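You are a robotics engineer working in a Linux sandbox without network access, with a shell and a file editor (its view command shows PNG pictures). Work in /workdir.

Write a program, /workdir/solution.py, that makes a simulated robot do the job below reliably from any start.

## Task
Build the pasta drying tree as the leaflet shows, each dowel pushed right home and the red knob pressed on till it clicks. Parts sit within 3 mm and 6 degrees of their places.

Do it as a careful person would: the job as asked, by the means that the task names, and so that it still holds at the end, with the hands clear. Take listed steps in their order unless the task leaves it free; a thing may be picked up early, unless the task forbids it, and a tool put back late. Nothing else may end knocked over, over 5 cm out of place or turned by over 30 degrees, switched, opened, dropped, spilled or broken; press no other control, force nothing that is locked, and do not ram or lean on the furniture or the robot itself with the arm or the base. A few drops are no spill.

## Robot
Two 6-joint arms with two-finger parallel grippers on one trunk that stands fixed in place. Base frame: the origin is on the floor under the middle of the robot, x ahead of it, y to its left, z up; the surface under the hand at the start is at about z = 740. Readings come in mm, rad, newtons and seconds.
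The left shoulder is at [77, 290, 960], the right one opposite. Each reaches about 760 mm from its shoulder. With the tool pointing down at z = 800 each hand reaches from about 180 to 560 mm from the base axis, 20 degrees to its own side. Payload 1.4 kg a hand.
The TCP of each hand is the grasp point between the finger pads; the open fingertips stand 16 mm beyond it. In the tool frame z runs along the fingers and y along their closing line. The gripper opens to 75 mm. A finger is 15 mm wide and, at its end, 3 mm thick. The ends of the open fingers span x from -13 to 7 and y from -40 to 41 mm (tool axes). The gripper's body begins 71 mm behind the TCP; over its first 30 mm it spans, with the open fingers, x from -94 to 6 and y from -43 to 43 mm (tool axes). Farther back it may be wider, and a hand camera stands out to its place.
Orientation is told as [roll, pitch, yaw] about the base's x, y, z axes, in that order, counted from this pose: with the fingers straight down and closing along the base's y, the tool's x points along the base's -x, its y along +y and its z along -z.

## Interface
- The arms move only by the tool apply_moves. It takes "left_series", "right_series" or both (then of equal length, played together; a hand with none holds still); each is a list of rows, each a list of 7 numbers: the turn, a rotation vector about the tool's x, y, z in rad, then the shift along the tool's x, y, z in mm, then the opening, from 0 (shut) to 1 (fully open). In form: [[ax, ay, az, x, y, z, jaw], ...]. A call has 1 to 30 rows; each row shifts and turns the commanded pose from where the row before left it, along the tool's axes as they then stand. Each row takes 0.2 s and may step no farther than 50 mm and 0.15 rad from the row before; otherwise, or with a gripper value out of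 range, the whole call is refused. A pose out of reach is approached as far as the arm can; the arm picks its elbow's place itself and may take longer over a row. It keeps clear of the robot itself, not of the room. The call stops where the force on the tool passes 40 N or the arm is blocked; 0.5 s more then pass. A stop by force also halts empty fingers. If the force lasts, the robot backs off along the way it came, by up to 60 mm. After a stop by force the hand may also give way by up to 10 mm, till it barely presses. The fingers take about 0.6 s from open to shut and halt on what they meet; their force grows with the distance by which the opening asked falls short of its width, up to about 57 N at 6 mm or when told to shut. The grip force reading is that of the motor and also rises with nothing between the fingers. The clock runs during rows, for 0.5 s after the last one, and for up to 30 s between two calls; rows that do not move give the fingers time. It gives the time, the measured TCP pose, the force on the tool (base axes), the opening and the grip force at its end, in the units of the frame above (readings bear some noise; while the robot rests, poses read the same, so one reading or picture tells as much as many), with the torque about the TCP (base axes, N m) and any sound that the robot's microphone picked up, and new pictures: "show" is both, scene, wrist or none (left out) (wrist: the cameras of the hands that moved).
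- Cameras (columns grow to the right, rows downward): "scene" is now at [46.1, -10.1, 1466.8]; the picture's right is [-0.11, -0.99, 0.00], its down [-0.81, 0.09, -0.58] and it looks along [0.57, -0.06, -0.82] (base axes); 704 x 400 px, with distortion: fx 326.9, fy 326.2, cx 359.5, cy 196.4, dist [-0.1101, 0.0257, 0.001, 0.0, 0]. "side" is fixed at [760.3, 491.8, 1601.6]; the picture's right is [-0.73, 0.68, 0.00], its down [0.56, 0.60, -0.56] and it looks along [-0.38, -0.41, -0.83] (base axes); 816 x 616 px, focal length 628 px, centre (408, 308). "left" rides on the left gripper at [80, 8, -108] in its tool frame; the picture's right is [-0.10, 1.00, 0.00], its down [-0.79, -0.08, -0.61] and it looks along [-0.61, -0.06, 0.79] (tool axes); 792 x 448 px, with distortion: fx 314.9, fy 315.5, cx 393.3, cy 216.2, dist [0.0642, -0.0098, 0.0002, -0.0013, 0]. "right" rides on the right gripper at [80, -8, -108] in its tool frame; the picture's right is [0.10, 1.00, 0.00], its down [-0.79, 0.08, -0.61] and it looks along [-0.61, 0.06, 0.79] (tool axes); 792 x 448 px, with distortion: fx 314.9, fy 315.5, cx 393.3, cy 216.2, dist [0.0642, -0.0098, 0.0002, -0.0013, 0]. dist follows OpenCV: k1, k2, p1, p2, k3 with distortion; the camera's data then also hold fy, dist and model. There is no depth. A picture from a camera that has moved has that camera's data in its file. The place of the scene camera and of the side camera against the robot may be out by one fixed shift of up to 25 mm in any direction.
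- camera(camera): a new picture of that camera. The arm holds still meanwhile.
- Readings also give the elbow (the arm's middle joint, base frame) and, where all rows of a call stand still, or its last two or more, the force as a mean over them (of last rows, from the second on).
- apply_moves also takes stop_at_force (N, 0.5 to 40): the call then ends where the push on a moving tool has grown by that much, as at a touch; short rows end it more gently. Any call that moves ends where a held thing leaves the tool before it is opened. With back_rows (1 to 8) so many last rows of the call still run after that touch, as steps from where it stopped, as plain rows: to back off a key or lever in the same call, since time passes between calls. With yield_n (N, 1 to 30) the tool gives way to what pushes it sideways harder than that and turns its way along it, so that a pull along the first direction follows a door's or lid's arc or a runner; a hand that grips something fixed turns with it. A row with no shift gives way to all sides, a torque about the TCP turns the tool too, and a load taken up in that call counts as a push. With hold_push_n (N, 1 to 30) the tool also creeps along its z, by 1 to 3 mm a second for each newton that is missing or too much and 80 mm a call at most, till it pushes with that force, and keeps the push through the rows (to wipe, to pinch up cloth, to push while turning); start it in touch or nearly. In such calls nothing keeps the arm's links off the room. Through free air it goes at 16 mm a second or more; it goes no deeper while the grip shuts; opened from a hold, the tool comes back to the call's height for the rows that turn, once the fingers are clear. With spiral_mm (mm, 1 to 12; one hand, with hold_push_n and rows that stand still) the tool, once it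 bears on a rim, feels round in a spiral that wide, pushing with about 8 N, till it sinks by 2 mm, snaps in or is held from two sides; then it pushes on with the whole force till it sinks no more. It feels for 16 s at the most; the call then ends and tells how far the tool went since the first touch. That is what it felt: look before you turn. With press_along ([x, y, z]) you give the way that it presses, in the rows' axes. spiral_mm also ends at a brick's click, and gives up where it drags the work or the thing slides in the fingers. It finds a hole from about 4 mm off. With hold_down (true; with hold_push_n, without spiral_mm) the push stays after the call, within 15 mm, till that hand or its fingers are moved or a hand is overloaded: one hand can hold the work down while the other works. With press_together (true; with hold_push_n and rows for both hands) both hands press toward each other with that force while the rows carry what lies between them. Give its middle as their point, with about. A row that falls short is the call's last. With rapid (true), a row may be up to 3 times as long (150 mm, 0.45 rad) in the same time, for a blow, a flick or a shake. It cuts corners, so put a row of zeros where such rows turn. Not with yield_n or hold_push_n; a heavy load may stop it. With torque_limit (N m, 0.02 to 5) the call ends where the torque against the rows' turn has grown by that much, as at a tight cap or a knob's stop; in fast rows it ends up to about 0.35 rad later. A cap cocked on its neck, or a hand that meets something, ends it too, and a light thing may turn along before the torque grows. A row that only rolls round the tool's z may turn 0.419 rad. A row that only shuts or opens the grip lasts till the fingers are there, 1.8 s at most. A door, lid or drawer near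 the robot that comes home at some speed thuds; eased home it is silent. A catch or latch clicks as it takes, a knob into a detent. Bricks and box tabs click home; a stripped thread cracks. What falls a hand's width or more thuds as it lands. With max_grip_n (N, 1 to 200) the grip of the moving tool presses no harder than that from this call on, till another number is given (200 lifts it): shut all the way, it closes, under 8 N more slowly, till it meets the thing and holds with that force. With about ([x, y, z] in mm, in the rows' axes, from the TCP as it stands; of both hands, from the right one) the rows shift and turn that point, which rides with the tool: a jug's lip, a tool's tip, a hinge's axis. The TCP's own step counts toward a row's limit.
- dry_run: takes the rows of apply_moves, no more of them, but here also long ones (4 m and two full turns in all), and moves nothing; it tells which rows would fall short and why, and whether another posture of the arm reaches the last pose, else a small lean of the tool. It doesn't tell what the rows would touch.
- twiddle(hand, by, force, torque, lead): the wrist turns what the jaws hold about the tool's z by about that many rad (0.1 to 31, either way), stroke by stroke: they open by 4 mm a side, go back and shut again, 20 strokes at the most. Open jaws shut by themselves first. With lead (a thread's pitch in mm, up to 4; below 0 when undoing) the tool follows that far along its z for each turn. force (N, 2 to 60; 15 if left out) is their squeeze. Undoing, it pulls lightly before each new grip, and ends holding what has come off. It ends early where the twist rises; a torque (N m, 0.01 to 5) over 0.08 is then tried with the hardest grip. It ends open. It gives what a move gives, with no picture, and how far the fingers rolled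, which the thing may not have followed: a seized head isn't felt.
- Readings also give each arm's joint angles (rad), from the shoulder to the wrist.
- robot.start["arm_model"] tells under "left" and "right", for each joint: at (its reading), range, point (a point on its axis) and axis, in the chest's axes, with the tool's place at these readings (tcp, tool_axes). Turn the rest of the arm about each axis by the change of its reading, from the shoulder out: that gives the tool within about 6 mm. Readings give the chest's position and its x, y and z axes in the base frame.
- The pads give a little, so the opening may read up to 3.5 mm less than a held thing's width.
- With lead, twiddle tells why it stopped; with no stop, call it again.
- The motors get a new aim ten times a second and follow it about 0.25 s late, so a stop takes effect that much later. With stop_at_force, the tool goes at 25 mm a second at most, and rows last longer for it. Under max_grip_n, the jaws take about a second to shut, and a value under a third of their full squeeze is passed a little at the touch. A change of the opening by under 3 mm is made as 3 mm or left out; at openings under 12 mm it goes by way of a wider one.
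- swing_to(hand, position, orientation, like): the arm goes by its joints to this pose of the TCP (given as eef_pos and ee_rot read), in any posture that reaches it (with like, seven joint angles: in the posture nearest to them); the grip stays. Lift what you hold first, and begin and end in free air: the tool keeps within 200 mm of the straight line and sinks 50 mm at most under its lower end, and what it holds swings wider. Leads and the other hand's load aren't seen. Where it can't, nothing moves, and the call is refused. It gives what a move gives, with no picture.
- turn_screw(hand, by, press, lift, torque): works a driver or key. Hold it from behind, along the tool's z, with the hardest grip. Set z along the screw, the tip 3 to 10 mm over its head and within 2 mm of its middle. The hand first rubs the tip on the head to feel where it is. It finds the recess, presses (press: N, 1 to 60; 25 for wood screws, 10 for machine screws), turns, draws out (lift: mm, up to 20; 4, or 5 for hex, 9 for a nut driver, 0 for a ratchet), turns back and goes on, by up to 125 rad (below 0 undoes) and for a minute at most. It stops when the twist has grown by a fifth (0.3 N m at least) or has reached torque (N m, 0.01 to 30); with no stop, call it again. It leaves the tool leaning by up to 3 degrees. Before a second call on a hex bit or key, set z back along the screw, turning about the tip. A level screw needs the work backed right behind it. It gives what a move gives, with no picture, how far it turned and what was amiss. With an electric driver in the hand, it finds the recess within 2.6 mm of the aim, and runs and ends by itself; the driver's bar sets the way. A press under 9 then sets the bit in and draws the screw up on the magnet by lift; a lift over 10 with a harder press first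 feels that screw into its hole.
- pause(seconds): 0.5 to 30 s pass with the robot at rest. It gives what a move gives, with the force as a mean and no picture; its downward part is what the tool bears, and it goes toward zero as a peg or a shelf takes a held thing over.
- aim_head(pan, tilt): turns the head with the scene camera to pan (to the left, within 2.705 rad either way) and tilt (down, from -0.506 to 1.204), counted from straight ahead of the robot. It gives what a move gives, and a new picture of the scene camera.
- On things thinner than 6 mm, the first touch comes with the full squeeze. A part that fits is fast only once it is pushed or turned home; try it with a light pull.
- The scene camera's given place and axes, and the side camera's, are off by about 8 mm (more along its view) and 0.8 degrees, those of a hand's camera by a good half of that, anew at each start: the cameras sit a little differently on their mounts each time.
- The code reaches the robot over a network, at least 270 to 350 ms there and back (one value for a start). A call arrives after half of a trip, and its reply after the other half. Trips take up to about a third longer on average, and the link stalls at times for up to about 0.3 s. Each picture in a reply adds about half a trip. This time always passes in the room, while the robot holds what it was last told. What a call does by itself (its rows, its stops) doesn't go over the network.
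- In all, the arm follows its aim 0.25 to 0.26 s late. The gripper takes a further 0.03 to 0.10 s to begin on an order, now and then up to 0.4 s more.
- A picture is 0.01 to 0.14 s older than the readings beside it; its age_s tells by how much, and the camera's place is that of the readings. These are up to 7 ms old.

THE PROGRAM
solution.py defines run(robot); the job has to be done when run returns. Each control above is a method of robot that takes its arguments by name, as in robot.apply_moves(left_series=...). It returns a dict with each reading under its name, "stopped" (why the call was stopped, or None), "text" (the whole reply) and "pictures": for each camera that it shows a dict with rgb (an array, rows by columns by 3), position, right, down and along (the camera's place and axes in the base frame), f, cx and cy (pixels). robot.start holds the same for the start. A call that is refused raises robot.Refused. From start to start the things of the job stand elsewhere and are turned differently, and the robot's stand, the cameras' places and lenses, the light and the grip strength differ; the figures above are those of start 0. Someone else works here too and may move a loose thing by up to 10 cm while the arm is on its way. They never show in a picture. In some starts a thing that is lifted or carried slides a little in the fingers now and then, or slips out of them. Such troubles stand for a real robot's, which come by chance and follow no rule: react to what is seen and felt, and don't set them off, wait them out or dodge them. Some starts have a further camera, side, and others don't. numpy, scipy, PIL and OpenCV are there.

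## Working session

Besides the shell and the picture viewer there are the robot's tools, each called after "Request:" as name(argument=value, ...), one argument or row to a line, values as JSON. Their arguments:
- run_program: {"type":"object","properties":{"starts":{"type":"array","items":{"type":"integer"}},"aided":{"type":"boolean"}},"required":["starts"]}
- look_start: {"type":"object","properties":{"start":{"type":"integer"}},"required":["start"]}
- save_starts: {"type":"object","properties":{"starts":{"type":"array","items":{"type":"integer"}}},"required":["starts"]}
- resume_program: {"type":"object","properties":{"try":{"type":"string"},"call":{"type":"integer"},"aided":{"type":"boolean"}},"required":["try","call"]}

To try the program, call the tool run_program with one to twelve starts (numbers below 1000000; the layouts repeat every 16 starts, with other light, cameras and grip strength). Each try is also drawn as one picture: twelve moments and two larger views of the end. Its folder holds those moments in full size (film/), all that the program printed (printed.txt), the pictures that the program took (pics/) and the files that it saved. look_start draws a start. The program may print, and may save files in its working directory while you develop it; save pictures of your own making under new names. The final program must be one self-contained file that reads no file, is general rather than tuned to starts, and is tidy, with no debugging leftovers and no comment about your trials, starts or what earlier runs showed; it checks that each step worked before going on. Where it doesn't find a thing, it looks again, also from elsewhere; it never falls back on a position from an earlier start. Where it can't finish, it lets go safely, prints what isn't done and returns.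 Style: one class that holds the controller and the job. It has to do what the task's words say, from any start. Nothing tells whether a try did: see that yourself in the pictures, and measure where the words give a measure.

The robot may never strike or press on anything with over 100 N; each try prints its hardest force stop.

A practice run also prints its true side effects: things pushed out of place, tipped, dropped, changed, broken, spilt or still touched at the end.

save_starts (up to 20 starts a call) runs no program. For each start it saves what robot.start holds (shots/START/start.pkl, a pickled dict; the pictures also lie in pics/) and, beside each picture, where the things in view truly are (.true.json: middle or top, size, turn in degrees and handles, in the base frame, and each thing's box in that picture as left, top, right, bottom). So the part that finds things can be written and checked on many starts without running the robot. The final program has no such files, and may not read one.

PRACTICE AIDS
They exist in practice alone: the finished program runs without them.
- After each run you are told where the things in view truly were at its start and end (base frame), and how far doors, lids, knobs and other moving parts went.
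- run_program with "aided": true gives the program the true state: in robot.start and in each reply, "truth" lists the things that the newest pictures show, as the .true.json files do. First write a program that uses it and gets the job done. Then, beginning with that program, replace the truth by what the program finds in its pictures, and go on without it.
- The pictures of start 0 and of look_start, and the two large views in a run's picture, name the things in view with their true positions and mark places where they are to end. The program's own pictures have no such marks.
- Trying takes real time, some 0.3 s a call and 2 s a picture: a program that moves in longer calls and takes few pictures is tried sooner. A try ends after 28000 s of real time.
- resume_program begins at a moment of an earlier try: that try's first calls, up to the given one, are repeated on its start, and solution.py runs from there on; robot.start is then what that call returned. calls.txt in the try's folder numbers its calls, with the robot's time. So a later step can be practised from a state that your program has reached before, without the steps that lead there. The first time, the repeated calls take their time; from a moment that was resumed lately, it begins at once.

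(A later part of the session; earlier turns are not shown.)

```bash
cd /workdir/dev; cat src/50_filter.py src/55_survey.py
```

```text
# ---------------------------------------------------------------------------------------------- the job

ARM_ERROR = np.diag((np.array([1.5, 1.5, 1.5, 2.0, 2.0, 3.0]) * DEGREE) ** 2)
ARM_PLAY = spread(1.8, 0.45)
READING_NOISE = spread(0.4, 0.1)
FLIP = spin(Z, np.pi)


class Job:
    """Sees, plans and moves. A step that fails raises RuntimeError and is tried again after a fresh look."""

    def __init__(self, robot):
        self.robot = robot
        self.values, self.parents, self.slots, self.covariance = {}, {}, {}, np.zeros((0, 0))
        self.joints, self.gap, self.force, self.mount = {}, {}, {}, {}
        self.lost, self.unchecked, self.table = set(KINDS), set(), None
        self.put('stand', None, frame(), spread(15, 0))
        self.put('neck', 'stand', frame(), spread(0, 0))
        self.put('scene', 'neck', frame(), spread((6, 6, 10), 0.7))
        for hand in HANDS:
            self.put(f'{hand} arm', None, np.zeros(6), ARM_ERROR)
            self.put(f'{hand} hand', f'{hand} arm', frame(), ARM_PLAY)
        self.read(robot.start)
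        for hand in HANDS:
            given = view_of(hand, robot.start['pictures'][hand]).given
            self.mount[hand] = inverse(arm_at(hand, self.joints[hand]).tool) @ given
            self.put(hand, f'{hand} hand', self.mount[hand], spread(4, 0.35))
        self.aim = dict(self.joints)
        self.trim = {hand: np.zeros(6) for hand in HANDS}
        self.jaw = dict.fromkeys(HANDS, FULL_GAP)

    # ------------------------------------------------------------------------------------------ the filter
    # Every camera, hand and thing is a node whose value is its pose on its parent; an arm's value is the
    # error of its joint readings. The covariance covers small changes of all the values.

    def put(self, name, parent, value, doubt):
        """Sets a node anew, forgetting what was known of it."""
        if name not in self.slots:
            self.slots[name] = slice(len(self.covariance), len(self.covariance) + 6)
            self.covariance = np.pad(self.covariance, (0, 6))
        slot = self.slots[name]
        self.covariance[slot], self.covariance[:, slot] = 0, 0
        self.covariance[slot, slot] = doubt
        self.values[name], self.parents[name] = value, parent

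    def loosen(self, name, doubt):
        self.covariance[self.slots[name], self.slots[name]] += doubt

    def locate(self, name):
        """A node's pose in the base frame, and how that moves with the values."""
        if name is None:
            return frame(), np.zeros((6, len(self.covariance)))
        pose, slopes = self.locate(self.parents[name])
        if name.endswith(' arm'):
            hand = name.split()[0]
            arm = arm_at(hand, self.joints[hand] + self.values[name])
            slopes[:, self.slots[name]] = np.c_[np.cross(arm.points, arm.axes), arm.axes].T
            return arm.tool, slopes
        pose = pose @ self.values[name]
        slopes[:, self.slots[name]] = adjoint(pose)
        return pose, slopes

    def pose(self, name):
        return self.locate(name)[0]

    def lineage(self, name):
        return [] if name is None else [name, *self.lineage(self.parents[name])]

    def things(self):
        return [name for name in KINDS if name in self.values and not self.lost.intersection(self.lineage(name))]

    def load(self, hand):
        return [name for name in self.things() if f'{hand} hand' in self.lineage(name)]

    def hang(self, name, parent):
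        """Makes a node ride on another parent from now on."""
        (pose, slopes), (base, base_slopes) = self.locate(name), self.locate(parent)
        change = np.eye(len(self.covariance))
        change[self.slots[name]] = adjoint(inverse(pose)) @ (slopes - base_slopes)
        self.covariance = change @ self.covariance @ change.T
        self.values[name], self.parents[name] = inverse(base) @ pose, parent

    def stepped(self, values, step):
        return {name: value + step[self.slots[name]] if value.ndim == 1 else value @ twist(step[self.slots[name]])
                for name, value in values.items()}

    def pin(self, name, base, place, shifts, degrees):
        """Tells the filter that a node lies at place on base, within these doubts along the node's own axes."""
        (pose, slopes), (base_pose, base_slopes) = self.locate(name), self.locate(base)
        slopes = adjoint(inverse(pose)) @ (slopes - base_slopes)
        gain = self.covariance @ slopes.T @ np.linalg.inv(slopes @ self.covariance @ slopes.T + spread(shifts, degrees))
        self.values = self.stepped(self.values, gain @ twist_of(inverse(pose) @ base_pose @ place))
        self.covariance = self.covariance - gain @ slopes @ self.covariance

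    def read(self, reply):
        for hand in HANDS:
            axes = Rotation.from_euler('xyz', reply[f'{hand}_ee_rot']).as_matrix()
            self.note_posture(hand, frame(reply[f'{hand}_eef_pos'], axes) @ hand_down())
            self.gap[hand], self.force[hand] = reply[f'{hand}_finger_gap'], np.array(reply[f'{hand}_wrist_force'])

    def note_posture(self, hand, tool):
        """Takes a reading of the tool's pose; the farther the arm has gone, the less is known of its play."""
        joints = joints_at(hand, tool)
        way = length(joints - self.joints.get(hand, joints))
        self.joints[hand] = joints
        if way > 1e-3:
            name, kept = f'{hand} hand', np.exp(-way / 0.8)
            self.values[name] = twist(kept * twist_of(self.values[name]))
            self.covariance[self.slots[name]] *= kept
            self.covariance[:, self.slots[name]] *= kept
            self.loosen(name, (1 - kept ** 2) * ARM_PLAY + READING_NOISE * min(1.0, way / 0.01))

    # ------------------------------------------------------------------------------------------ seeing

    def photo(self, camera):
        view = view_of(camera, self.robot.camera(camera=camera)['pictures'][camera])
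        if camera == 'scene':
            self.values['neck'] = view.given
        return view

    def blockers(self, camera, eye=None):
        """All that may stand in a camera's way, by name: solids, their pose in the camera's frame, and a margin."""
        back = inverse(self.pose(camera) if eye is None else eye)
        found = {name: (KINDS[name].fine.solids, back @ self.pose(name), 0.8) for name in self.things()}
        for hand in HANDS:
            if hand == camera:
                found[f'{hand} hand'] = (gripper_solids(self.gap[hand])[2:], inverse(self.values[hand]), 1.0)
            else:
                found[f'{hand} hand'] = (gripper_solids(self.gap[hand]), back @ self.pose(f'{hand} hand'), 3.0)
                for k, link in enumerate(arm_at(hand, self.joints[hand]).links[1:3]):
                    found[f'{hand} link {k}'] = (LINK_SOLIDS, back @ link, 0.0)
        return found

    def lay(self, sights, root, anew):
        """Lays each sight's edges into its picture; anew also works out which of them show."""
        blockers = {camera: self.blockers(camera) for camera in {s.view.camera for s in sights}} if anew else None
        for sight in sights:
            (eye, eye_slopes), (pose, slopes) = self.locate(sight.view.camera), self.locate(sight.name)
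            pose = inverse(eye) @ pose
            if anew:
                others = [b for name, b in blockers[sight.view.camera].items() if name != sight.name]
                sight.picks, sight.rim = outline(sight.view, sight.model, pose, others)
            sight.line = trace(sight.view, sight.model, pose, sight.picks)
            sight.modes = adjoint(inverse(eye)) @ (slopes - eye_slopes) @ root
        return [sight for sight in sights if len(sight.picks)]

    def hunt(self, sights):
        """A coarse search along the filter's main doubts for the step that best lays the silhouettes on wood."""
        stride = max(1, sum(sight.rim.sum() for sight in sights) // 200)
        rims = [(s, np.flatnonzero(s.rim)[::stride]) for s in sights if s.rim.any()]
        moves = [s.line.slopes[picks].reshape(-1, 6) @ s.modes for s, picks in rims]
        if not moves:
            return 0.0
        _, sizes, modes = np.linalg.svd(np.vstack(moves) / np.sqrt(sum(map(len, moves)) / 2), full_matrices=False)
        modes = modes[sizes > 1.0][:8].T
        if not modes.size:
            return 0.0
        random, mean, root = np.random.default_rng(0), np.zeros(modes.shape[1]), 1.3 * np.eye(modes.shape[1])
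        for gap, count in ((5, 5000), (4, 2000), (3, 1000), (2.5, 800), (2, 600), (1.5, 600)):
            tries = mean + random.standard_normal((count, len(mean))) @ root.T
            scores = -0.3 * np.sum(tries ** 2, 1)
            for (sight, picks), move in zip(rims, moves):
                pixels = sight.line.pixels[picks] + (tries @ (move @ modes).T).reshape(count, -1, 2)
                reach = gap * sight.line.normals[picks] * (0.5 if sight.view.camera == 'scene' else 1)
                scores += contrast(sight.view.tone, pixels - reach, pixels + reach).sum(1)
            best, weights = tries[np.argsort(-scores)[:30]], np.linspace(1, 0.1, 30) ** 2
            mean = np.average(best, 0, weights)
            root = np.linalg.cholesky(1.5 * np.atleast_2d(np.cov(best.T, aweights=weights)) + 0.03 * root @ root.T)
        return modes @ best[:5].mean(0)

    def settle(self, sights, prior, root, total, widths):
        """Draws the edges home from a first guess, trusting ever narrower bands of pixels round them."""
        for number, width in enumerate(widths):
            self.values = self.stepped(prior, root @ total)
            shown = self.lay(sights, root, number == 0)
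            for sight in shown:
                sight.width = max(0.5, width * (0.6 if sight.view.camera == 'scene' else 1))
                sight.offsets, sight.trust = edges_near(sight.view, sight.line, max(3, round(2 * sight.width)))
                sight.slopes = np.einsum('nij,ni->nj', sight.line.slopes, sight.line.normals)
                sight.density = np.clip(np.r_[length(np.diff(sight.line.pixels, axis=0)), 3] / 3, 0.2, 1)
            step = np.zeros(len(total))
            for _ in range(3):
                information, pull, score = np.eye(len(total)), -total, 0.0
                for sight in shown:
                    weights, offsets = self.match(sight, sight.slopes @ (sight.modes @ step))
                    information = information + sight.modes.T @ (sight.slopes.T * weights @ sight.slopes) @ sight.modes
                    pull = pull + sight.modes.T @ (sight.slopes.T @ (weights * offsets))
                    score += weights.sum()
                step = np.linalg.solve(information, pull)
            total = total + step
        return Box(total=total, information=information, score=score - 0.5 * total @ total)

    def fit(self, sights):
        """Updates the filter with the edges of these sights, and notes on each which of them were found."""
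        sizes, axes = np.linalg.eigh(self.covariance)
        root = axes[:, sizes > 1e-12] * np.sqrt(sizes[sizes > 1e-12])
        prior, still = self.values, np.zeros(root.shape[1])
        guesses = [still, still + self.hunt(self.lay(sights, root, True))]
        best = max((self.settle(sights, prior, root, guess, (4, 3, 2, 1.4, 1)) for guess in guesses), key=lambda fit: fit.score)
        best = self.settle(sights, prior, root, best.total, (1, 0.7, 0.5, 0.5))
        self.values = self.stepped(prior, root @ best.total)
        self.covariance = root @ np.linalg.solve(best.information, root.T)

    @staticmethod
    def match(sight, expected):
        """Picks for each sample the edge that agrees best with the offset expected; gives weights and offsets."""
        agreement = sight.trust / (1 + ((sight.offsets - expected[:, None]) / (1.5 * sight.width)) ** 2) ** 2
        best = (np.arange(len(expected)), np.argmax(agreement, 1))
        sight.hits = (np.abs(sight.offsets[best] - expected) < np.clip(0.7 * sight.line.scale, 1, 2.5)) & (sight.trust[best] > 0.15)
        return agreement[best] * sight.density / max(1.0, sight.width) ** 2, sight.offsets[best]

    def support(self, name, sights):
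        """The share of a thing's edges that was found, for that way of moving it in which the share is least."""
        found = expected = np.linalg.inv(spread(2.0, 3.0))
        for sight in sights:
            slopes = sight.slopes @ adjoint(inverse(self.pose(sight.view.camera)) @ self.pose(name) @ frame(KINDS[name].middle))
            weights = sight.density * np.where(sight.rim, 1, 0.3)
            found, expected = found + slopes.T * (weights * sight.hits) @ slopes, expected + slopes.T * weights @ slopes
        return np.linalg.eigvals(np.linalg.solve(expected, found)).real.min()

    def see(self, views, names=None):
        """Fits the things to the pictures. Gives, for each thing that should show, whether it is where it was thought."""
        names = [name for name in self.things() if KINDS[name].tracked] if names is None else names
        sights = [Box(view=view, name=name, model=KINDS[name].fine) for view in views for name in names
                  if in_picture(view, carry(inverse(self.pose(view.camera)) @ self.pose(name), KINDS[name].balls[:, :3]), -40).any()]
        before, seen = (self.values, self.covariance), {}
        while sights:
            self.fit(sights)
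            for name in {sight.name for sight in sights}:
                own = [sight for sight in sights if sight.name == name and len(sight.picks)]
                if sum(sight.density.sum() for sight in own) > 8:
                    seen[name] = self.support(name, own) > 0.3
            if all(seen.get(sight.name, True) for sight in sights):
                break
            self.values, self.covariance = before
            sights = [sight for sight in sights if seen.get(sight.name, False)]
        return seen

    def look(self, *cameras):
        return self.see([self.photo(camera) for camera in cameras])

    def find_mount(self, hand, views):
        """Finds where a hand's camera sits, from the edges of the open fingers."""
        model, mount = finger_marks(self.gap[hand]), self.mount[hand]
        moves = np.column_stack(mesh(*[np.arange(-12, 12.1, 1.5)] * 3))
        scores = 0
        for view in views:
            normals = trace(view, model, inverse(mount), slice(None)).normals
            pixels = project(view, carry(inverse(mount), model.points - moves[:, None]))
            image = np.log(view.image + 15)
            profile = np.array([sample(image, pixels + step * normals) for step in range(-3, 4)])
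            scores = scores + np.minimum(length(profile[2:] - profile[:-2]).max(0), 0.25).mean(1)
        self.put(hand, f'{hand} hand', frame(moves[np.argmax(scores)]) @ mount, spread(1.5, 0.35))
        self.fit([Box(view=view, name=f'{hand} hand', model=model) for view in views])
        self.loosen(hand, spread(0.3, 0.1))

    def find_turn(self, name, views):
        """Finds how a standing post is turned, from its tenon or its holes."""
        thing, angles = KINDS[name], np.arange(0, 360 if KINDS[name].pits else 180, 4) * DEGREE
        scores = np.zeros(len(angles))
        for view in views:
            blockers = [blocker for other, blocker in self.blockers(view.camera).items() if other != name]
            for k, pose in enumerate(inverse(self.pose(view.camera)) @ self.pose(name) @ spin(Z, angles)):
                picks, _ = outline(view, thing.fine, pose, blockers)
                if len(picks):
                    offsets, trust = edges_near(view, trace(view, thing.fine, pose, picks), 2)
                    scores[k] += np.mean((trust / (1 + offsets ** 2)).max(1)) + 0.1 * darkness(view, thing, pose, blockers)
        self.values[name] = self.values[name] @ spin(Z, angles[np.argmax(scores)])
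        self.loosen(name, spread(0, (0, 0, 3)))

    # ------------------------------------------------------------------------------------------ finding things

    def find_table(self, view):
        """Finds the table top by its colour, and the leaflet as the large grey patch that stands on it."""
        x, y = np.meshgrid(np.arange(100, 1100, 10.0), np.arange(-900, 900, 10.0), indexing='ij')
        cells = np.stack([x, y, np.full(x.shape, TABLE)], -1)
        points = carry(inverse(self.pose('scene')), cells)
        colour = np.log(sample(cv2.blur(view.image, (3, 3)), project(view, points)) + 5)
        hue = colour - colour.mean(-1, keepdims=True)
        usual = np.median(hue[(x > 300) & (x < 600) & (y > -400) & (y < 200)], 0)
        alike = length(hue - usual) < max(0.08, 0.55 * length(usual))
        self.table = ConvexHull(cells[largest_blob(alike & in_picture(view, points), 3)][:, :2]).equations
        patch = cells[largest_blob(~alike & (hue[..., 0] - hue[..., 2] < 0.35) & (self.inside_table(cells) > 0) & (x > 400), 3)]
        if len(patch) > 60:
            angles = np.arange(-45, 46, 2) * DEGREE
            depths = patch[:, :2] @ np.array([np.cos(angles), np.sin(angles)])
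            fronts = depths < np.percentile(depths, 2, axis=0) + 15
            best = np.argmax(fronts.sum(0))
            self.spot('leaflet', frame(patch[fronts[:, best]].mean(0)) @ spin(Z, angles[best]) @ shift(x=-10), view)

    def inside_table(self, points):
        """How far points lie inside the table's edge."""
        return -(points[..., :2] @ self.table[:, :2].T + self.table[:, 2]).max(-1)

    def search(self, view, tone, thing, stances):
        """Tries a thing all over the table in each of the stances: gives poses and scores, the best first."""
        eye = self.pose(view.camera)
        x, y = np.meshgrid(np.arange(100, 1000, thing.pitch), np.arange(-850, 850, thing.pitch))
        cells = np.stack([x, y, np.full(x.shape, TABLE)], -1)
        found = [(np.zeros((0, 4, 4)), np.zeros(0))]
        for stance, turns in stances:
            middle = carry(stance, thing.middle)
            points = carry(inverse(eye), cells + middle[2] * Z)
            pixels = project(view, points)
            red, green, blue = np.moveaxis(np.log(sample(cv2.blur(view.image, (3, 3)), pixels) + 5), -1, 0)
            likely = red - green > 0.55 if thing is KNOB else red - blue > 0.2
            spots = cells[likely & np.isfinite(sample(tone, pixels)) & in_picture(view, points) & (self.inside_table(cells) > -15)]
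            if len(spots):
                found.append(scan(view, eye, tone, thing, spin(Z, turns * DEGREE) @ shift(*-middle[:2]) @ stance, spots))
        poses, scores = (np.concatenate(part) for part in zip(*found))
        order = np.argsort(-scores)
        return poses[order], scores[order]

    def spot(self, name, pose, view):
        """Enters a thing at a pose that was measured in a picture, so that it shares that camera's error."""
        thing, eye = KINDS[name], self.pose(view.camera)
        upright = np.abs(pose[2, :3]) > 0.7
        doubt = spread(8, np.where(upright, 12 if name in POSTS else 3, 20))
        ray = unit(carry(inverse(pose), eye[:3, 3]) - thing.middle)
        doubt[:3, :3] += np.outer(ray, ray) * 300 ** 2
        self.put(name, view.camera, inverse(eye) @ pose, doubt)
        self.hang(name, None)
        self.pin(name, None, self.pose(name), np.where(upright, 0.2, 1e3), np.where(upright, 1e3, 0.1))
        self.lost.discard(name)
        self.unchecked.add(name)

    def jog(self, name, shift_doubt, turn_doubt):
        """Allows for a thing's having slid on the table."""
        upright = np.abs(self.pose(name)[2, :3]) > 0.7
        self.loosen(name, spread(shift_doubt * ~upright, turn_doubt * upright))

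    def pick_out(self, view):
        """Looks in one picture for all the parts that are lost."""
        eye, tone, found = self.pose(view.camera), view.tone.copy(), {}
        for name in self.things():
            if KINDS[name].tracked:
                blank(view, eye, tone, KINDS[name], self.pose(name))
        for name in ('foot', 'cross', 'drilled', 'plain', 'knob'):
            if name in self.lost:
                poses, scores = self.search(view, tone, KINDS[name], STANCES[name])
                if len(scores) and scores[0] > 0.5:
                    found[name] = poses[0]
                    blank(view, eye, tone, KINDS[name], poses[0])
        if 'foot' in found and 'cross' in found:
            bars = (found['foot'] @ spin(Z, np.pi / 2), found['cross'])
            nearby = shift(*mesh((-4, 0, 4), (-8, -4, 0, 4, 8)))
            holes = [max(darkness(view, CROSS, pose) for pose in inverse(eye) @ bar @ nearby) for bar in bars]
            if holes[0] > holes[1]:
                found['cross'], found['foot'] = bars[0], bars[1] @ spin(Z, np.pi / 2)
        missing = [name for name in DOWELS if name in self.lost]
        if missing:
            poses, scores = self.search(view, tone, DOWEL, STANCES['dowel'])
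            poses = poses[scores > 0.45]
            while missing and len(poses):
                found[missing.pop(0)] = poses[0]
                apart = np.abs(carry(inverse(poses[0]), carry(poses, DOWEL.middle)) - DOWEL.middle)
                poses = poses[(apart[:, 1] > 25) | (apart[:, 2] > 150)]
        for name, pose in found.items():
            self.spot(name, pose, view)
        for name in found:
            self.doubt(self.see([view], [name]), [name])
            self.jog(name, 1.5, 0.5)
        if 'rack' in self.lost and not self.lost.intersection(DOWELS):
            middles = np.array([carry(self.pose(name), DOWEL.middle) for name in DOWELS])
            self.spot('rack', shift(*middles.mean(0)[:2], TABLE) @ spin(Z, heading(self.pose(DOWELS[0])[:3, 2])), view)

    def doubt(self, seen, names):
        """Gives up those of the named things that were not where they should have shown."""
        self.lost.update(name for name in names if not seen.get(name, True))
```

```bash
cd /workdir/dev; cat src/60_motion.py src/70_steps.py src/90_run.py
```

```text
    # ------------------------------------------------------------------------------------------ room to move

    def posture(self, hand, poses):
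        """The joint readings at which the hand truly has these poses."""
        return joints_at(hand, poses @ inverse(self.values[f'{hand} hand'])) - self.values[f'{hand} arm']

    def layout(self, *but):
        """The poses of all things but the named ones and what rides on them."""
        return {name: self.pose(name) for name in self.things() if not set(but).intersection(self.lineage(name))}

    def cargo(self, name):
        """The balls that fill a thing and all that rides on it, in the frame of that thing or hand."""
        back = inverse(self.pose(name))
        return np.vstack([np.zeros((0, 4))] + [place_balls(back @ self.pose(other), KINDS[other].balls)
                                               for other in self.things() if name in self.lineage(other)])

    def body(self, hand, joints, gap, cargo):
        """The balls that fill an arm in these postures: those of the fingers and their load, and all the others."""
        arm = arm_at(hand, joints + self.values[f'{hand} arm'])
        tool = arm.tool @ self.values[f'{hand} hand']
        return (place_balls(tool, np.vstack([finger_balls(gap), cargo])),
                np.concatenate([place_balls(tool, HAND_BALLS), link_balls(arm)], -2))

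    def balls(self, hand):
        return np.vstack(self.body(hand, self.joints[hand], self.gap[hand], self.cargo(f'{hand} hand')))

    def room(self, hand, joints, gap, layout, cargo=np.zeros((0, 4)), touch=(), other=None):
        """How far an arm keeps from everything in each posture. The fingers may touch the things named in touch."""
        ends, rest = self.body(hand, joints, gap, cargo)
        whole = np.concatenate([ends, rest], -2)
        gaps = [(whole[..., 2] - whole[..., 3]).min(-1) - TABLE, gap_to_box(whole, *ROBOT_PLATE), gap_to_box(whole, *ROBOT_MAST)]
        gaps.append(gap_to_box(whole[..., :-len(LINK_BALLS), :], frame(SHOULDER[hand]), ARM_FOOT))
        for name, pose in layout.items():
            gaps += [gap_to_box(rest if name in touch else whole, pose @ centre, half) for centre, half in KINDS[name].boxes]
        if other is not None:
            gaps.append(gap_to_balls(whole, other))
        return np.where(leeway(joints) < 0, -50, np.min(gaps, 0))

    def route(self, hand, goal, margin=22.0):
        """Postures that lead from the present one to goal, clear of everything."""
        start = np.clip(self.joints[hand], JOINT_LOW + 1e-3, JOINT_HIGH - 1e-3)
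        setting = dict(gap=max(self.gap[hand], self.jaw[hand]), layout=self.layout(f'{hand} hand'),
                       cargo=self.cargo(f'{hand} hand'), other=self.balls(OTHER[hand]))
        ends = np.array([start, goal])
        end_room = self.room(hand, ends, **setting)

        def travel(a, b):
            return length((a - b) * JOINT_LEVER)

        def clear(a, b):
            way = np.linspace(a, b, int(travel(a, b) / 12) + 2)
            needed = np.minimum(margin, (end_room - 1 + 0.08 * travel(way[:, None], ends)).min(1))
            return np.all(self.room(hand, way, **setting) >= needed)

        if clear(start, goal):
            return [goal]
        random = np.random.default_rng(1)
        vias = start + random.uniform(-0.1, 1.1, (900, 1)) * (goal - start) + random.normal(0, 0.35, (900, 6)) * random.uniform(0.3, 1.5, (900, 1))
        vias = vias[self.room(hand, vias, **setting) > margin + 5]
        vias = vias[np.argsort(travel(vias, start) + travel(vias, goal))[:150]]
        out, back = [], []
        for via in vias:
            leaves, arrives = clear(start, via), clear(via, goal)
            if leaves and arrives:
                return [via, goal]
            out += [via] * bool(leaves)
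            back += [via] * bool(arrives)
        pairs = sorted(((a, b) for a in out for b in back), key=lambda p: travel(start, p[0]) + travel(*p) + travel(p[1], goal))
        for a, b in pairs[:200]:
            if clear(a, b):
                return [a, b, goal]
        if margin > 10:
            return self.route(hand, goal, margin / 2)
        raise RuntimeError(f'the {hand} arm finds no free way')

    # ------------------------------------------------------------------------------------------ moving

    def send(self, ways, **options):
        """Leads the hands' aims through these postures, a row each, and lets them come to rest. Gives the reply."""
        count, rows = max(map(len, ways.values())) + 1, {}
        for hand, way in ways.items():
            way = np.vstack([self.aim[hand], way, np.repeat(way[-1:], count - len(way), 0)])
            tools = arm_at(hand, way).tool
            steps = [twist_of(step).tolist() for step in inverse(tools[:-1]) @ tools[1:]]
            rows[hand], self.aim[hand] = [[*step[3:], *step[:3], self.jaw[hand] / FULL_GAP] for step in steps], way[-1]
        for first in range(0, count, 30):
            reply = self.robot.apply_moves(**{f'{hand}_series': part[first:first + 30] for hand, part in rows.items()}, **options)
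            self.read(reply)
            if reply['stopped']:
                for hand in ways:
                    self.aim[hand] = self.joints[hand] + self.trim[hand]
                raise RuntimeError(f'a move was stopped: {reply["stopped"]}')
        return reply

    def paced(self, hand, way, stride):
        """Picks rows from a dense way: easing in and out, and stride mm long at the most."""
        way = np.vstack([self.aim[hand], way])
        tools = arm_at(hand, way).tool
        steps = inverse(tools[:-1]) @ tools[1:]
        turns = Rotation.from_matrix(steps[:, :3, :3]).magnitude()
        along = np.r_[0, np.cumsum(np.maximum(length(steps[:, :3, 3]), 300 * turns) + 1e-6)]
        shares = np.linspace(0, 1, int(1.5 * along[-1] / stride) + 2)[1:]
        return np.column_stack([np.interp(along[-1] * shares ** 2 * (3 - 2 * shares), along, column) for column in way.T])

    def aims(self, hand, way):
        """The aims under which the soft, rubbing joints follow a way of postures."""
        lead = np.clip((way - np.vstack([self.joints[hand], way[:-1]])) * len(way) / 1e-3, -1, 1)
        return way + self.trim[hand] + JOINT_FRICTION * lead

    def travel(self, hand, goal):
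        """Goes to a posture, round whatever is in the way."""
        corners, rows = [self.joints[hand], *self.route(hand, goal)], []
        for start, end in zip(corners, corners[1:]):
            self.send({hand: self.paced(hand, self.aims(hand, np.linspace(start, end, 30)[1:]), 38)})

    def slide(self, hand, pose, stride=15.0):
        """Goes straight to a pose."""
        way = self.posture(hand, glide(self.pose(f'{hand} hand'), pose, np.linspace(0, 1, 13)[1:]))
        if leeway(way).min() < -0.04:
            raise RuntimeError(f'the {hand} arm does not reach')
        self.send({hand: self.paced(hand, self.aims(hand, way), stride)})

    def nudge(self, hand, pose, tolerance=0.7):
        """Goes straight to a pose in free air, and trims the aim until the readings agree."""
        goal = self.posture(hand, pose)
        self.slide(hand, pose)
        for _ in range(3):
            miss = twist_of(inverse(arm_at(hand, goal).tool) @ arm_at(hand, self.joints[hand]).tool)
            if length(miss * (1, 1, 1, 120, 120, 120)) < tolerance:
                break
            self.trim[hand] = self.trim[hand] + 0.7 * np.clip(goal - self.joints[hand], -0.03, 0.03)
            self.send({hand: self.aims(hand, goal[None])})

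    def set_jaws(self, hand, gap):
        self.jaw[hand] = gap
        self.send({hand: self.aim[hand][None]})

    def park(self, hand):
        goal = joints_at(hand, PARK[hand])
        if length(goal - self.joints[hand]) > 0.1:
            self.travel(hand, goal)

    def watch(self, hand, point, distance, pitch, through=(), across=None):
        """Brings a hand's camera to where it has a free view of a point, if so wanted at right angles to a line."""
        bearing = heading(point - SHOULDER[hand])
        yaws, pitches, ranges = mesh(np.arange(-75, 76, 15) * DEGREE, np.arange(0, 76, 12.5) * DEGREE, distance * np.array([1, 1.2, 1.5, 1.9]))
        sight = self.values[hand][:3, 3] + np.outer(ranges, (-np.sin(0.35), 0, np.cos(0.35)))
        poses = frame(point) @ hand_down(pitches, bearing + yaws) @ frame(-sight)
        joints = self.posture(hand, poses)
        room = self.room(hand, joints, self.gap[hand], self.layout(f'{hand} hand'), other=self.balls(OTHER[hand]))
        costs = strain(joints) + 2 * (pitches - pitch) ** 2 + 2 * (ranges / distance - 1) + np.clip(35 - room, 0, None) / 15
        if across is not None:
            costs += 2 * np.cos(bearing + yaws - across) ** 2
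        for k in [k for k in np.argsort(costs) if room[k] > 15]:
            eye = poses[k] @ self.values[hand]
            before = carry(inverse(eye), point) * (1 - 32 / ranges[k])
            if not any(hidden(carry(inverse(pose), before[None]), inverse(pose)[:3, 3], solids, 8)[0]
                       for name, (solids, pose, _) in self.blockers(hand, eye).items() if name not in (f'{hand} hand', *through)):
                self.travel(hand, joints[k])
                return True
        return False

    # ------------------------------------------------------------------------------------------ getting ready

    def get_ready(self):
        """Parks the hands, measures where their cameras sit, and finds the table."""
        for hand in HANDS:
            views = [view_of(hand, self.robot.start['pictures'][hand])]
            self.travel(hand, joints_at(hand, shift(z=20) @ glide(self.pose(f'{hand} hand'), PARK[hand], [0.5])[0]))
            views.append(self.photo(hand))
            self.park(hand)
            self.find_mount(hand, views + [self.photo(hand)])
        self.find_table(self.overview(0.0))

    def overview(self, pan):
        view = view_of('scene', self.robot.aim_head(pan=pan, tilt=1.0)['pictures']['scene'])
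        self.values['neck'] = view.given
        return view

    def survey(self):
        """Parks the free hands, and looks over the table till every part is found."""
        for hand in HANDS:
            if not self.load(hand):
                self.park(hand)
        for pan in (0.0, -0.35, 0.35):
            view = self.overview(pan)
            self.doubt(self.see([view]), [name for name in self.things() if self.parents[name] is None])
            self.pick_out(view)
            if not any(KINDS[name].tracked for name in self.lost):
                break

    def inspect(self, name, hands=None):
        """Takes a close look at a thing with a hand's camera."""
        middle = carry(self.pose(name), KINDS[name].middle)
        for hand in hands or sorted(HANDS, key=lambda hand: length(middle - SHOULDER[hand])):
            if self.load(hand):
                continue
            if length(self.pose(f'{OTHER[hand]} hand')[:3, 3] - middle) < 350 and not self.load(OTHER[hand]):
                self.park(OTHER[hand])
            if self.watch(hand, middle + (0, 0, 0.5 * KINDS[name].middle[2]), 240, 0.45, [name]):
                view = self.photo(hand)
                self.jog(name, 4, 2)
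                seen = self.see([view])
                if name in POSTS and seen.get(name):
                    self.find_turn(name, [view])
                    seen = self.see([view], [name])
                if seen.get(name):
                    self.unchecked.discard(name)
                    return
        self.lost.add(name)
        raise RuntimeError(f'the {KINDS[name].label} is not where it was')

    def make_sure(self, name):
        """Sees to it that the place of a thing is known from close by."""
        if name not in self.things():
            self.survey()
        if name not in self.things():
            raise RuntimeError(f'the {KINDS[name].label} is nowhere to be seen')
        if name in self.unchecked:
            self.inspect(name)

    # ------------------------------------------------------------------------------------------ carrying

    def ease(self, hand, name, pose, grips, layout, rise):
        """The cost of each grip on a thing at this pose, for a hand that comes along its fingers and lifts by rise."""
        holds = pose @ grips.poses
        joints = self.posture(hand, np.array([holds, holds @ shift(z=-STAND_OFF), shift(z=rise) @ holds]))
        costs, reached = np.full(len(holds), np.inf), leeway(joints).min(0) > 0.02
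        if reached.any():
            room = self.room(hand, joints[:2, reached], grips.opening, {**layout, name: pose}, touch=[name]).min(0)
            costs[reached] = np.where(room > 2, strain(joints[:, reached]).mean(0) + np.clip(10 - room, 0, None) / 10, np.inf)
        return costs

    def plan(self, name, goals, grips, rise, hands=HANDS, pose=None):
        """The best hand and grip for taking a thing to one of the goals, or None."""
        pose, layout, plans = self.pose(name) if pose is None else pose, self.layout(name), []
        for hand in hands:
            taking = grips.costs + self.ease(hand, name, pose, grips, layout, LIFT)
            for number, goal in enumerate(goals if np.isfinite(taking).any() else []):
                costs = taking + self.ease(hand, name, goal, grips, layout, rise)
                best = np.argmin(costs)
                plans.append(Box(hand=hand, grip=grips.poses[best], width=grips.widths[best], opening=grips.opening,
                                 goal=number, cost=costs[best]))
        return min((plan for plan in plans if np.isfinite(plan.cost)), key=lambda plan: plan.cost, default=None)

    def confirm(self, name, *cameras):
        """Looks, and gives up the step unless the thing is where it was thought to be."""
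        if not self.look(*cameras).get(name, True):
            self.lost.add(name)
            raise RuntimeError(f'the {KINDS[name].label} is not where it was')

    def take_hold(self, hand, name, grip, width, opening):
        """Closes a hand on a thing, looking at it on the way in."""
        self.jaw[hand] = opening
        self.travel(hand, self.posture(hand, self.pose(name) @ grip @ shift(z=-STAND_OFF)))
        self.confirm(name, hand)
        self.slide(hand, self.pose(name) @ grip @ shift(z=-22))
        self.confirm(name, hand)
        self.nudge(hand, self.pose(name) @ grip, 1.2)
        self.set_jaws(hand, 0.0)
        if not width - 5 < self.gap[hand] < width + 2:
            self.let_go(hand, opening)
            self.lost.add(name)
            raise RuntimeError(f'the fingers missed the {KINDS[name].label}')

    def pick_up(self, name, plan):
        hand = plan.hand
        self.take_hold(hand, name, plan.grip, plan.width, plan.opening)
        self.hang(name, f'{hand} hand')
        self.loosen(name, spread(1.5, 1.5))
        self.slide(hand, shift(z=LIFT) @ self.pose(f'{hand} hand'))
        self.confirm(name, hand)

    def let_go(self, hand, opening):
        """Opens the fingers and draws them back."""
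        self.set_jaws(hand, opening)
        self.trim[hand] = np.zeros(6)
        self.slide(hand, self.pose(f'{hand} hand') @ shift(z=-STAND_OFF), 20)

    def holding(self, hand, name, pose):
        """The pose of the hand at which the thing that it holds has this pose."""
        return pose @ inverse(self.values[name])

    def set_down(self, name, plan, pose):
        hand = plan.hand
        self.travel(hand, self.posture(hand, self.holding(hand, name, shift(z=LIFT) @ pose)))
        self.loosen(name, spread(2, 2))
        self.confirm(name, hand)
        self.nudge(hand, self.holding(hand, name, shift(z=6) @ pose), 1.5)
        self.slide(hand, self.holding(hand, name, shift(z=-4) @ pose), 5)
        now = self.pose(name)
        self.hang(name, None)
        self.loosen(name, spread(3, 3))
        self.pin(name, None, shift(*now[:2, 3], TABLE) @ spin(Z, heading(now[:3, 0])), (1e3, 1e3, 0.05), (0.03, 0.03, 1e3))
        self.let_go(hand, plan.opening)
        self.confirm(name, hand)

    def miss(self, name, base, place):
        """How a part lies off a place on its base, along and about the axes of that place."""
        return twist_of(inverse(self.pose(base) @ place) @ self.pose(name))

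    def line_up(self, hand, name, base, place, tolerance):
        """Steers a held part to a place on its base, by what both hands' cameras see.

        Every try has the same run-up, so that the joints' friction repeats itself and can be trimmed away.
        """
        ends = self.posture(hand, self.holding(hand, name, self.pose(base) @ place @ shift(z=(0, 10))))
        run_up = np.copysign(np.maximum(np.abs(ends[1] - ends[0]), 0.016), ends[1] - ends[0])
        for attempt in range(7):
            goal = self.posture(hand, self.holding(hand, name, self.pose(base) @ place))
            start = goal + self.trim[hand] - JOINT_FRICTION * np.sign(run_up) + run_up
            self.send({hand: np.vstack([self.paced(hand, start[None], 15), start - np.outer((0, 0.5, 1), run_up)])})
            self.trim[hand] = self.trim[hand] + np.clip(goal - self.joints[hand], -0.03, 0.03) / (attempt + 1.2)
            self.loosen(name, spread(0.2, 0.1))
            self.confirm(name, *HANDS)
            if length(self.miss(name, base, place) * (1, 1, 0.3, 20, 20, 20)) < tolerance:
                break

    def advance(self, hand, way):
        """Shifts a hand's aim along a vector at an even pace, so that what the joints bear stays the same."""
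        shares = np.linspace(0, 1, int(length(way) / 3) + 2)
        postures = self.posture(hand, frame(np.outer(shares, way)) @ self.pose(f'{hand} hand'))
        self.send({hand: self.aim[hand] + postures[1:] - postures[0]})

    def bearing(self, hand, point, force):
        """By how much the joints' aims must lead for the hand to push with this force at this point."""
        arm = arm_at(hand, self.joints[hand] + self.values[f'{hand} arm'])
        return np.cross(arm.axes, point - arm.points) @ force / JOINT_STIFFNESS


def run(robot):
    Job(robot).run()
```

```bash
cd /workdir/dev; cat debug.py; echo ------; cat script.py; echo ------; cat script_mount.py; echo -----; cat off.py; cat mont.py; ls ../runs; ls ../; df -h /workdir | tail -1
```

```text
import pickle, time, traceback
np.set_printoptions(precision=2, suppress=True, linewidth=200)
TRUE = {'pegged foot bar': 'foot', 'cross bar': 'cross', 'plain post': 'plain', 'drilled post': 'drilled', 'top knob': 'knob'}


class Spy:
    def __init__(s, robot, job):
        s.robot, s.job, s.start, s.calls, s.Refused, s.pics = robot, job, robot.start, 0, robot.Refused, []
        s.truth, s.clock = robot.start.get('truth'), 0

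    def __getattr__(s, name):
        def call(**k):
            r = getattr(s.robot, name)(**k)
            s.calls += 1
            s.clock = r.get('clock', s.clock)
            if r.get('truth'):
                s.truth = r['truth']
            for cam, p in r.get('pictures', {}).items():
                s.pics.append((s.calls, cam))
                if KEEP:
                    pickle.dump(dict(picture=p, truth=r.get('truth'), state=s.job.state()), open(f'pic_{s.job.base + s.calls:04d}_{cam}.pkl', 'wb'))
            if r.get('stopped') or any(w in r.get('text', '').lower() for w in ('sound', 'click', 'thud', 'heard', 'short')):
                s.job.note('TEXT', [l for l in r['text'].split('\n') if not l.startswith(('left_', 'right_', 'chest', 'head', 'clock'))])
            return r
        return call


class Debug(Job):
    def __init__(s, robot, path=None):
        s.file, s.base = open('notes.txt', 'w'), 0
        if path:
            s.robot = Spy(robot, s); s.restore('/workdir/runs/' + path)
        else:
            super().__init__(Spy(robot, s))

    def state(s):
        return {k: v for k, v in s.__dict__.items() if k not in ('robot', 'file')}

    def checkpoint(s, tag):
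        state = s.state(); state['base'] = s.base + s.robot.calls
        pickle.dump(state, open(f'state_{state["base"]:04d}.pkl', 'wb'))
        s.note('CHECKPOINT', tag)

    def restore(s, path):
        s.__dict__.update(pickle.load(open(path, 'rb')))

    def note(s, *a):
        print(f'[{s.base + s.robot.calls} {s.robot.clock:.0f}s]', *a, file=s.file, flush=True)

    def fit(s, sights):
        super().fit(sights)
        s.last = [Box(camera=x.view.camera, name=x.name, share=x.hits.mean() if len(x.picks) else 0, n=len(x.picks)) for x in sights]
        for view in {id(x.view): x.view for x in sights}.values():
            im = cv2.resize(np.clip(view.image, 0, 255).astype(np.uint8), None, fx=2, fy=2, interpolation=cv2.INTER_CUBIC)
            for x in sights:
                if x.view is view and len(x.picks):
                    for p, hit in zip(x.line.pixels, x.hits):
                        cv2.circle(im, tuple(int(v) for v in np.round(((p + 0.5) * 2 - 0.5) * 16)), 12, (0, 255, 0) if hit else (255, 0, 255), -1, cv2.LINE_AA, 4)
            if view.camera != 'scene':
                im = im[::-1, ::-1]
            n = s.base + s.robot.calls
            k = s.__dict__.setdefault('fits', {}); k[n, view.camera] = k.get((n, view.camera), 0) + 1
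            cv2.imwrite(f'fit_{n:04d}_{view.camera}{k[n, view.camera]}.jpg', im[..., ::-1], [1, 85])

    def support(s, name, sights):
        v = s.sup[name] = super().support(name, sights)
        return v

    def see(s, views, names=None):
        t = time.time(); s.last = []; s.sup = {}
        seen = super().see(views, names)
        s.note('see', ''.join(v.camera[0] for v in views), ' '.join(f'{n.replace("dowel ", "d")}={100*v:.0f}' for n, v in sorted(s.sup.items())),
               'MISSED' * (not all(seen.values())), *[n for n in seen if not seen[n]])
        return seen

    def miss(s, name, base, place):
        m = super().miss(name, base, place)
        s.note('miss', name, m[:3], np.degrees(m[3:]))
        return m

    def true(s, name, base='foot'):
        T = {TRUE.get(t['name']): t for t in s.robot.truth or []}
        if name in T and base in T:
            return f"{np.array(T[name]['centre']) - T[base]['centre']} z{T[name]['foot_top_z']} yaw{T[name]['yaw'] - T[base]['yaw']} tilt{T[name]['tilt']}"

    def errors(s):
        out = []
        for t in s.robot.truth or []:
            name = TRUE.get(t['name'])
            if name in s.things():
                P = s.pose(name); c = carry(P, np.array([0, 0, t['size'][2] / 2]))
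                out.append(f"{name} {c - t['centre']} {wrapped(np.degrees(heading(P[:3, 0])) - t['yaw'], 360 if name == 'drilled' else 180):.1f} tilt{t['tilt']}")
        s.note('errors', ' | '.join(out))


exec(open('/workdir/dev/script.py').read())
------
KEEP = False
def dowel_truth(j):
    T = {t['name']: t for t in j.robot.truth}
    p = T.get('drilled post')
    if p:
        j.note('TRUE post', p['centre'], p['yaw'], p['tilt'], [(np.array(t['centre']) - p['centre'], t['yaw'], t['tilt'], t['foot_top_z']) for t in j.robot.truth if t['name'] == 'dowel' and t['centre'][2] > 800])

def steady(j, hole, azimuth):
    now = j.pose('drilled')
    turn = wrapped(azimuth - heading((now @ MOUTHS[hole])[:3, 2]))
    plan = j.plan('drilled', [now @ spin(Z, turn)], steadying_grips(hole), 0, ['right'])
    j.note('STEADY', np.degrees(turn), plan.cost, plan.grip[:3, 3], plan.grip[:3, 2])
    j.take_hold('right', 'drilled', plan.grip, plan.width, plan.opening)
    j.hang('drilled', 'right hand'); j.loosen('drilled', spread(1.5, 1.5))
    j.confirm('drilled', 'right'); dowel_truth(j)
    j.slide('right', j.holding('right', 'drilled', now @ spin(Z, turn)), 15)
    j.loosen('drilled', spread(0.5, 0.5)); j.loosen('plain', spread(0.2, (0.3, 0.3, 1.5))); j.loosen('foot', spread(0.2, (0.3, 0.3, 1.5)))
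    j.confirm('drilled', 'right'); dowel_truth(j)
    j.note('turned', twist_of(inverse(now @ spin(Z, turn)) @ j.pose('drilled')) * (1, 1, 1, 57, 57, 57), j.force['right'])
    return plan

def run(robot):
    j = Debug(robot, '013_start7/state_0228.pkl')
    try:
        j.hang('drilled', None); j.hang('plain', 'drilled'); j.hang('foot', 'plain')
        j.park('left')
        azimuth = 95 * DEGREE
        steady(j, 0, azimuth)
        name = min(DOWELS, key=lambda n: abs(j.pose(n)[0, 3] - 400))
        seat = j.pose('drilled') @ DOWEL_SEATS[0]
        G = GRIPS[name]
        room = j.room('left', j.posture('left', seat @ G.poses), 34, {}, other=j.balls('right')); j.note('room', room.reshape(5, -1))
        G = Box(**{**G.__dict__, 'costs': G.costs + np.where(room > 5, -room / 30, np.inf)})
        END = shift(z=DOWEL_LENGTH) @ spin(X, np.pi)
        plans = [j.plan(name, [seat], G, 0, ['left'], j.pose(name) @ e) for e in (frame(), END)]
        k = int(np.argmin([p.cost if p else 1e9 for p in plans])); plan = plans[k]
        if k:
            j.put(name, None, j.values[name] @ END, spread(3, 1))
        j.note('PLAN', name, plan.cost, plan.grip[:3, 3], plan.grip[:3, 2])
        j.pick_up(name, plan); j.note('gap', j.gap['left'], twist_of(inverse(plan.grip) @ inverse(j.values[name])) * (1, 1, 1, 57, 57, 57))
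        j.checkpoint('picked')
        seat = DOWEL_SEATS[0]
        j.travel('left', j.posture('left', j.holding('left', name, j.pose('drilled') @ seat @ shift(z=HOLE_DEPTH + 25))))
        j.look(*HANDS)
        j.line_up('left', name, 'drilled', seat @ shift(1.2, 0, HOLE_DEPTH + 3), 0.8)
        j.advance('left', -9 * (j.pose('drilled') @ seat)[:3, 2])
        j.loosen(name, spread(1, 1)); j.look(*HANDS); j.miss(name, 'drilled', seat)
        j.checkpoint('entered')
        push(j, name, seat)
    except Exception:
        j.note(traceback.format_exc()); print(traceback.format_exc()[-600:])

def push(j, name, seat):
    rest = j.pose('drilled'); home = rest @ seat; axis = home[:3, 2]
    for f in (3, 6, 9, 12, 14, 16, 18, 20, 22, 24, 26, 28, 30, 32, 34, 36):
        z = Job.miss(j, name, 'drilled', seat)[2]
        goals = {'left': j.holding('left', name, home @ shift(z=z - 3)), 'right': j.holding('right', 'drilled', rest)}
        r = j.send({h: j.paced(h, (j.posture(h, goals[h]) + j.trim[h] + j.bearing(h, home[:3, 3], sign * f * axis))[None], 8) for h, sign in (('left', -1), ('right', 1))})
        for h in HANDS:
            j.loosen(h + ' hand', spread(1.5, 0.7))
        j.loosen(name, spread(0.5, 0.5)); j.loosen('drilled', spread(0.3, 0.3))
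        j.look(*HANDS); j.miss(name, 'drilled', seat); dowel_truth(j)
        j.note('f', f, j.force['left'] @ axis, j.force['right'] @ axis, j.aim['left'] - j.joints['left'], j.aim['right'] - j.joints['right'],
               [round(length(arm_at(h, j.aim[h]).tool[:3, 3] - arm_at(h, j.joints[h]).tool[:3, 3])) for h in HANDS])
------
KEEP = False
def mount(j, name, base, places, depth):
    plan = j.plan(name, [j.pose(base) @ p for p in places], GRIPS[name], depth + 25)
    hand, place = plan.hand, places[plan.goal]
    j.note('PLAN', name, hand, plan.cost, plan.grip[:3, 3], plan.grip[:3, 2])
    j.park(OTHER[hand])
    j.pick_up(name, plan); j.note('gap', j.gap[hand], twist_of(j.values[name] @ plan.grip))
    j.travel(hand, j.posture(hand, j.holding(hand, name, j.pose(base) @ place @ shift(z=depth + 25))))
    j.loosen(name, spread(2, 2))
    j.watch(OTHER[hand], carry(j.pose(base) @ place, np.array([0, 0, depth])), 190, 0.7, [name, base])
    j.confirm(name, *HANDS)
    j.line_up(hand, name, base, place @ shift(z=depth + 4), 0.7)
    j.checkpoint('lined up ' + name)
    for z in list(np.arange(depth - 4, 0, -8)) + [-3]:
        j.slide(hand, j.holding(hand, name, j.pose(base) @ place @ shift(z=z)), 3)
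        j.note('to', z, j.force[hand]); j.miss(name, base, place)
    j.loosen(name, spread(1, 1)); j.jog('foot', 1, 0.5); j.look(*HANDS); j.miss(name, base, place); j.note(j.true(name))
    for f in (4, 8, 12, 16, 20, 25):
        z = j.miss(name, base, place)[2]
        q = j.posture(hand, j.holding(hand, name, j.pose(base) @ place @ shift(z=z)))
        j.send({hand: j.paced(hand, (q + j.trim[hand] + j.bearing(hand, j.pose(f'{hand} hand')[:3, 3], -f * Z))[None], 10)})
        j.note('force', f, j.force[hand])
    z = j.miss(name, base, place)[2]
    j.slide(hand, j.holding(hand, name, j.pose(base) @ place @ shift(z=z)))
    j.loosen(name, spread(1, 1)); j.jog('foot', 1, 0.5); j.look(*HANDS); j.miss(name, base, place); j.note(j.true(name))
    j.hang(name, base); j.loosen(name, spread(1, 1))
    j.let_go(hand, plan.opening)
    j.look(*HANDS); j.miss(name, base, place); j.note(j.true(name))
    j.checkpoint('mounted ' + name)

def run(robot):
    j = Debug(robot)
    try:
        j.get_ready(); j.survey(); j.errors(); j.note('lost', j.lost)
        for name in ('foot', 'cross', 'drilled', 'plain', 'knob'):
            j.inspect(name)
        j.errors()
        j.checkpoint('inspected')
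        goals = shift(410, -20, TABLE) @ spin(Z, np.array([20, 200]) * DEGREE)
        plan = j.plan('foot', goals, GRIPS['foot'], LIFT); j.park(OTHER[plan.hand])
        j.pick_up('foot', plan); j.set_down('foot', plan, goals[plan.goal]); j.errors()
        j.checkpoint('foot')
        mount(j, 'cross', 'foot', [frame(), FLIP], 41)
        mount(j, 'plain', 'foot', [shift(z=30), shift(z=30) @ FLIP], 26)
        mount(j, 'drilled', 'plain', [shift(z=PLAIN_HEIGHT), shift(z=PLAIN_HEIGHT) @ FLIP], 22)
    except Exception:
        j.note(traceback.format_exc()); print(traceback.format_exc()[-600:])
-----
from main import *
import pickle
np.set_printoptions(precision=2,suppress=True,linewidth=200)
def load(path):
    j=Job.__new__(Job); j.__dict__.update(pickle.load(open('/workdir/runs/'+path,'rb'))); return j
import sys,glob
from PIL import Image,ImageDraw
# usage: mont.py out cols scale rot files...
out,cols,sc,rot=sys.argv[1],int(sys.argv[2]),float(sys.argv[3]),int(sys.argv[4])
fs=sys.argv[5:]
ims=[Image.open(f).convert('RGB').rotate(rot) for f in fs]
ims=[i.resize((int(i.width*sc),int(i.height*sc)),Image.LANCZOS) for i in ims]
w=max(i.width for i in ims);h=max(i.height for i in ims)
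W=Image.new('RGB',(w*cols,h*((len(ims)+cols-1)//cols)))
for k,(i,f) in enumerate(zip(ims,fs)):
    ImageDraw.Draw(i).text((3,3),f.split('/')[-1],fill=(255,255,0))
    W.paste(i,(w*(k%cols),h*(k//cols)))
W.save(out)
002_start1
003_start12
004_start12
005_start12
006_start0
006_start10
006_start2
006_start7
007_start4
008_start7
009_start7
010_start7
011_start7
012_start7
013_start7
014_start7
015_start7
016_start7
017_start7
018_start7
019_start7
020_start7
021_start7
022_start7
023_start7
dev
pics
runs
shots
solution.py
start0
/dev/vda        252G  3.5G   78G   5% /
```

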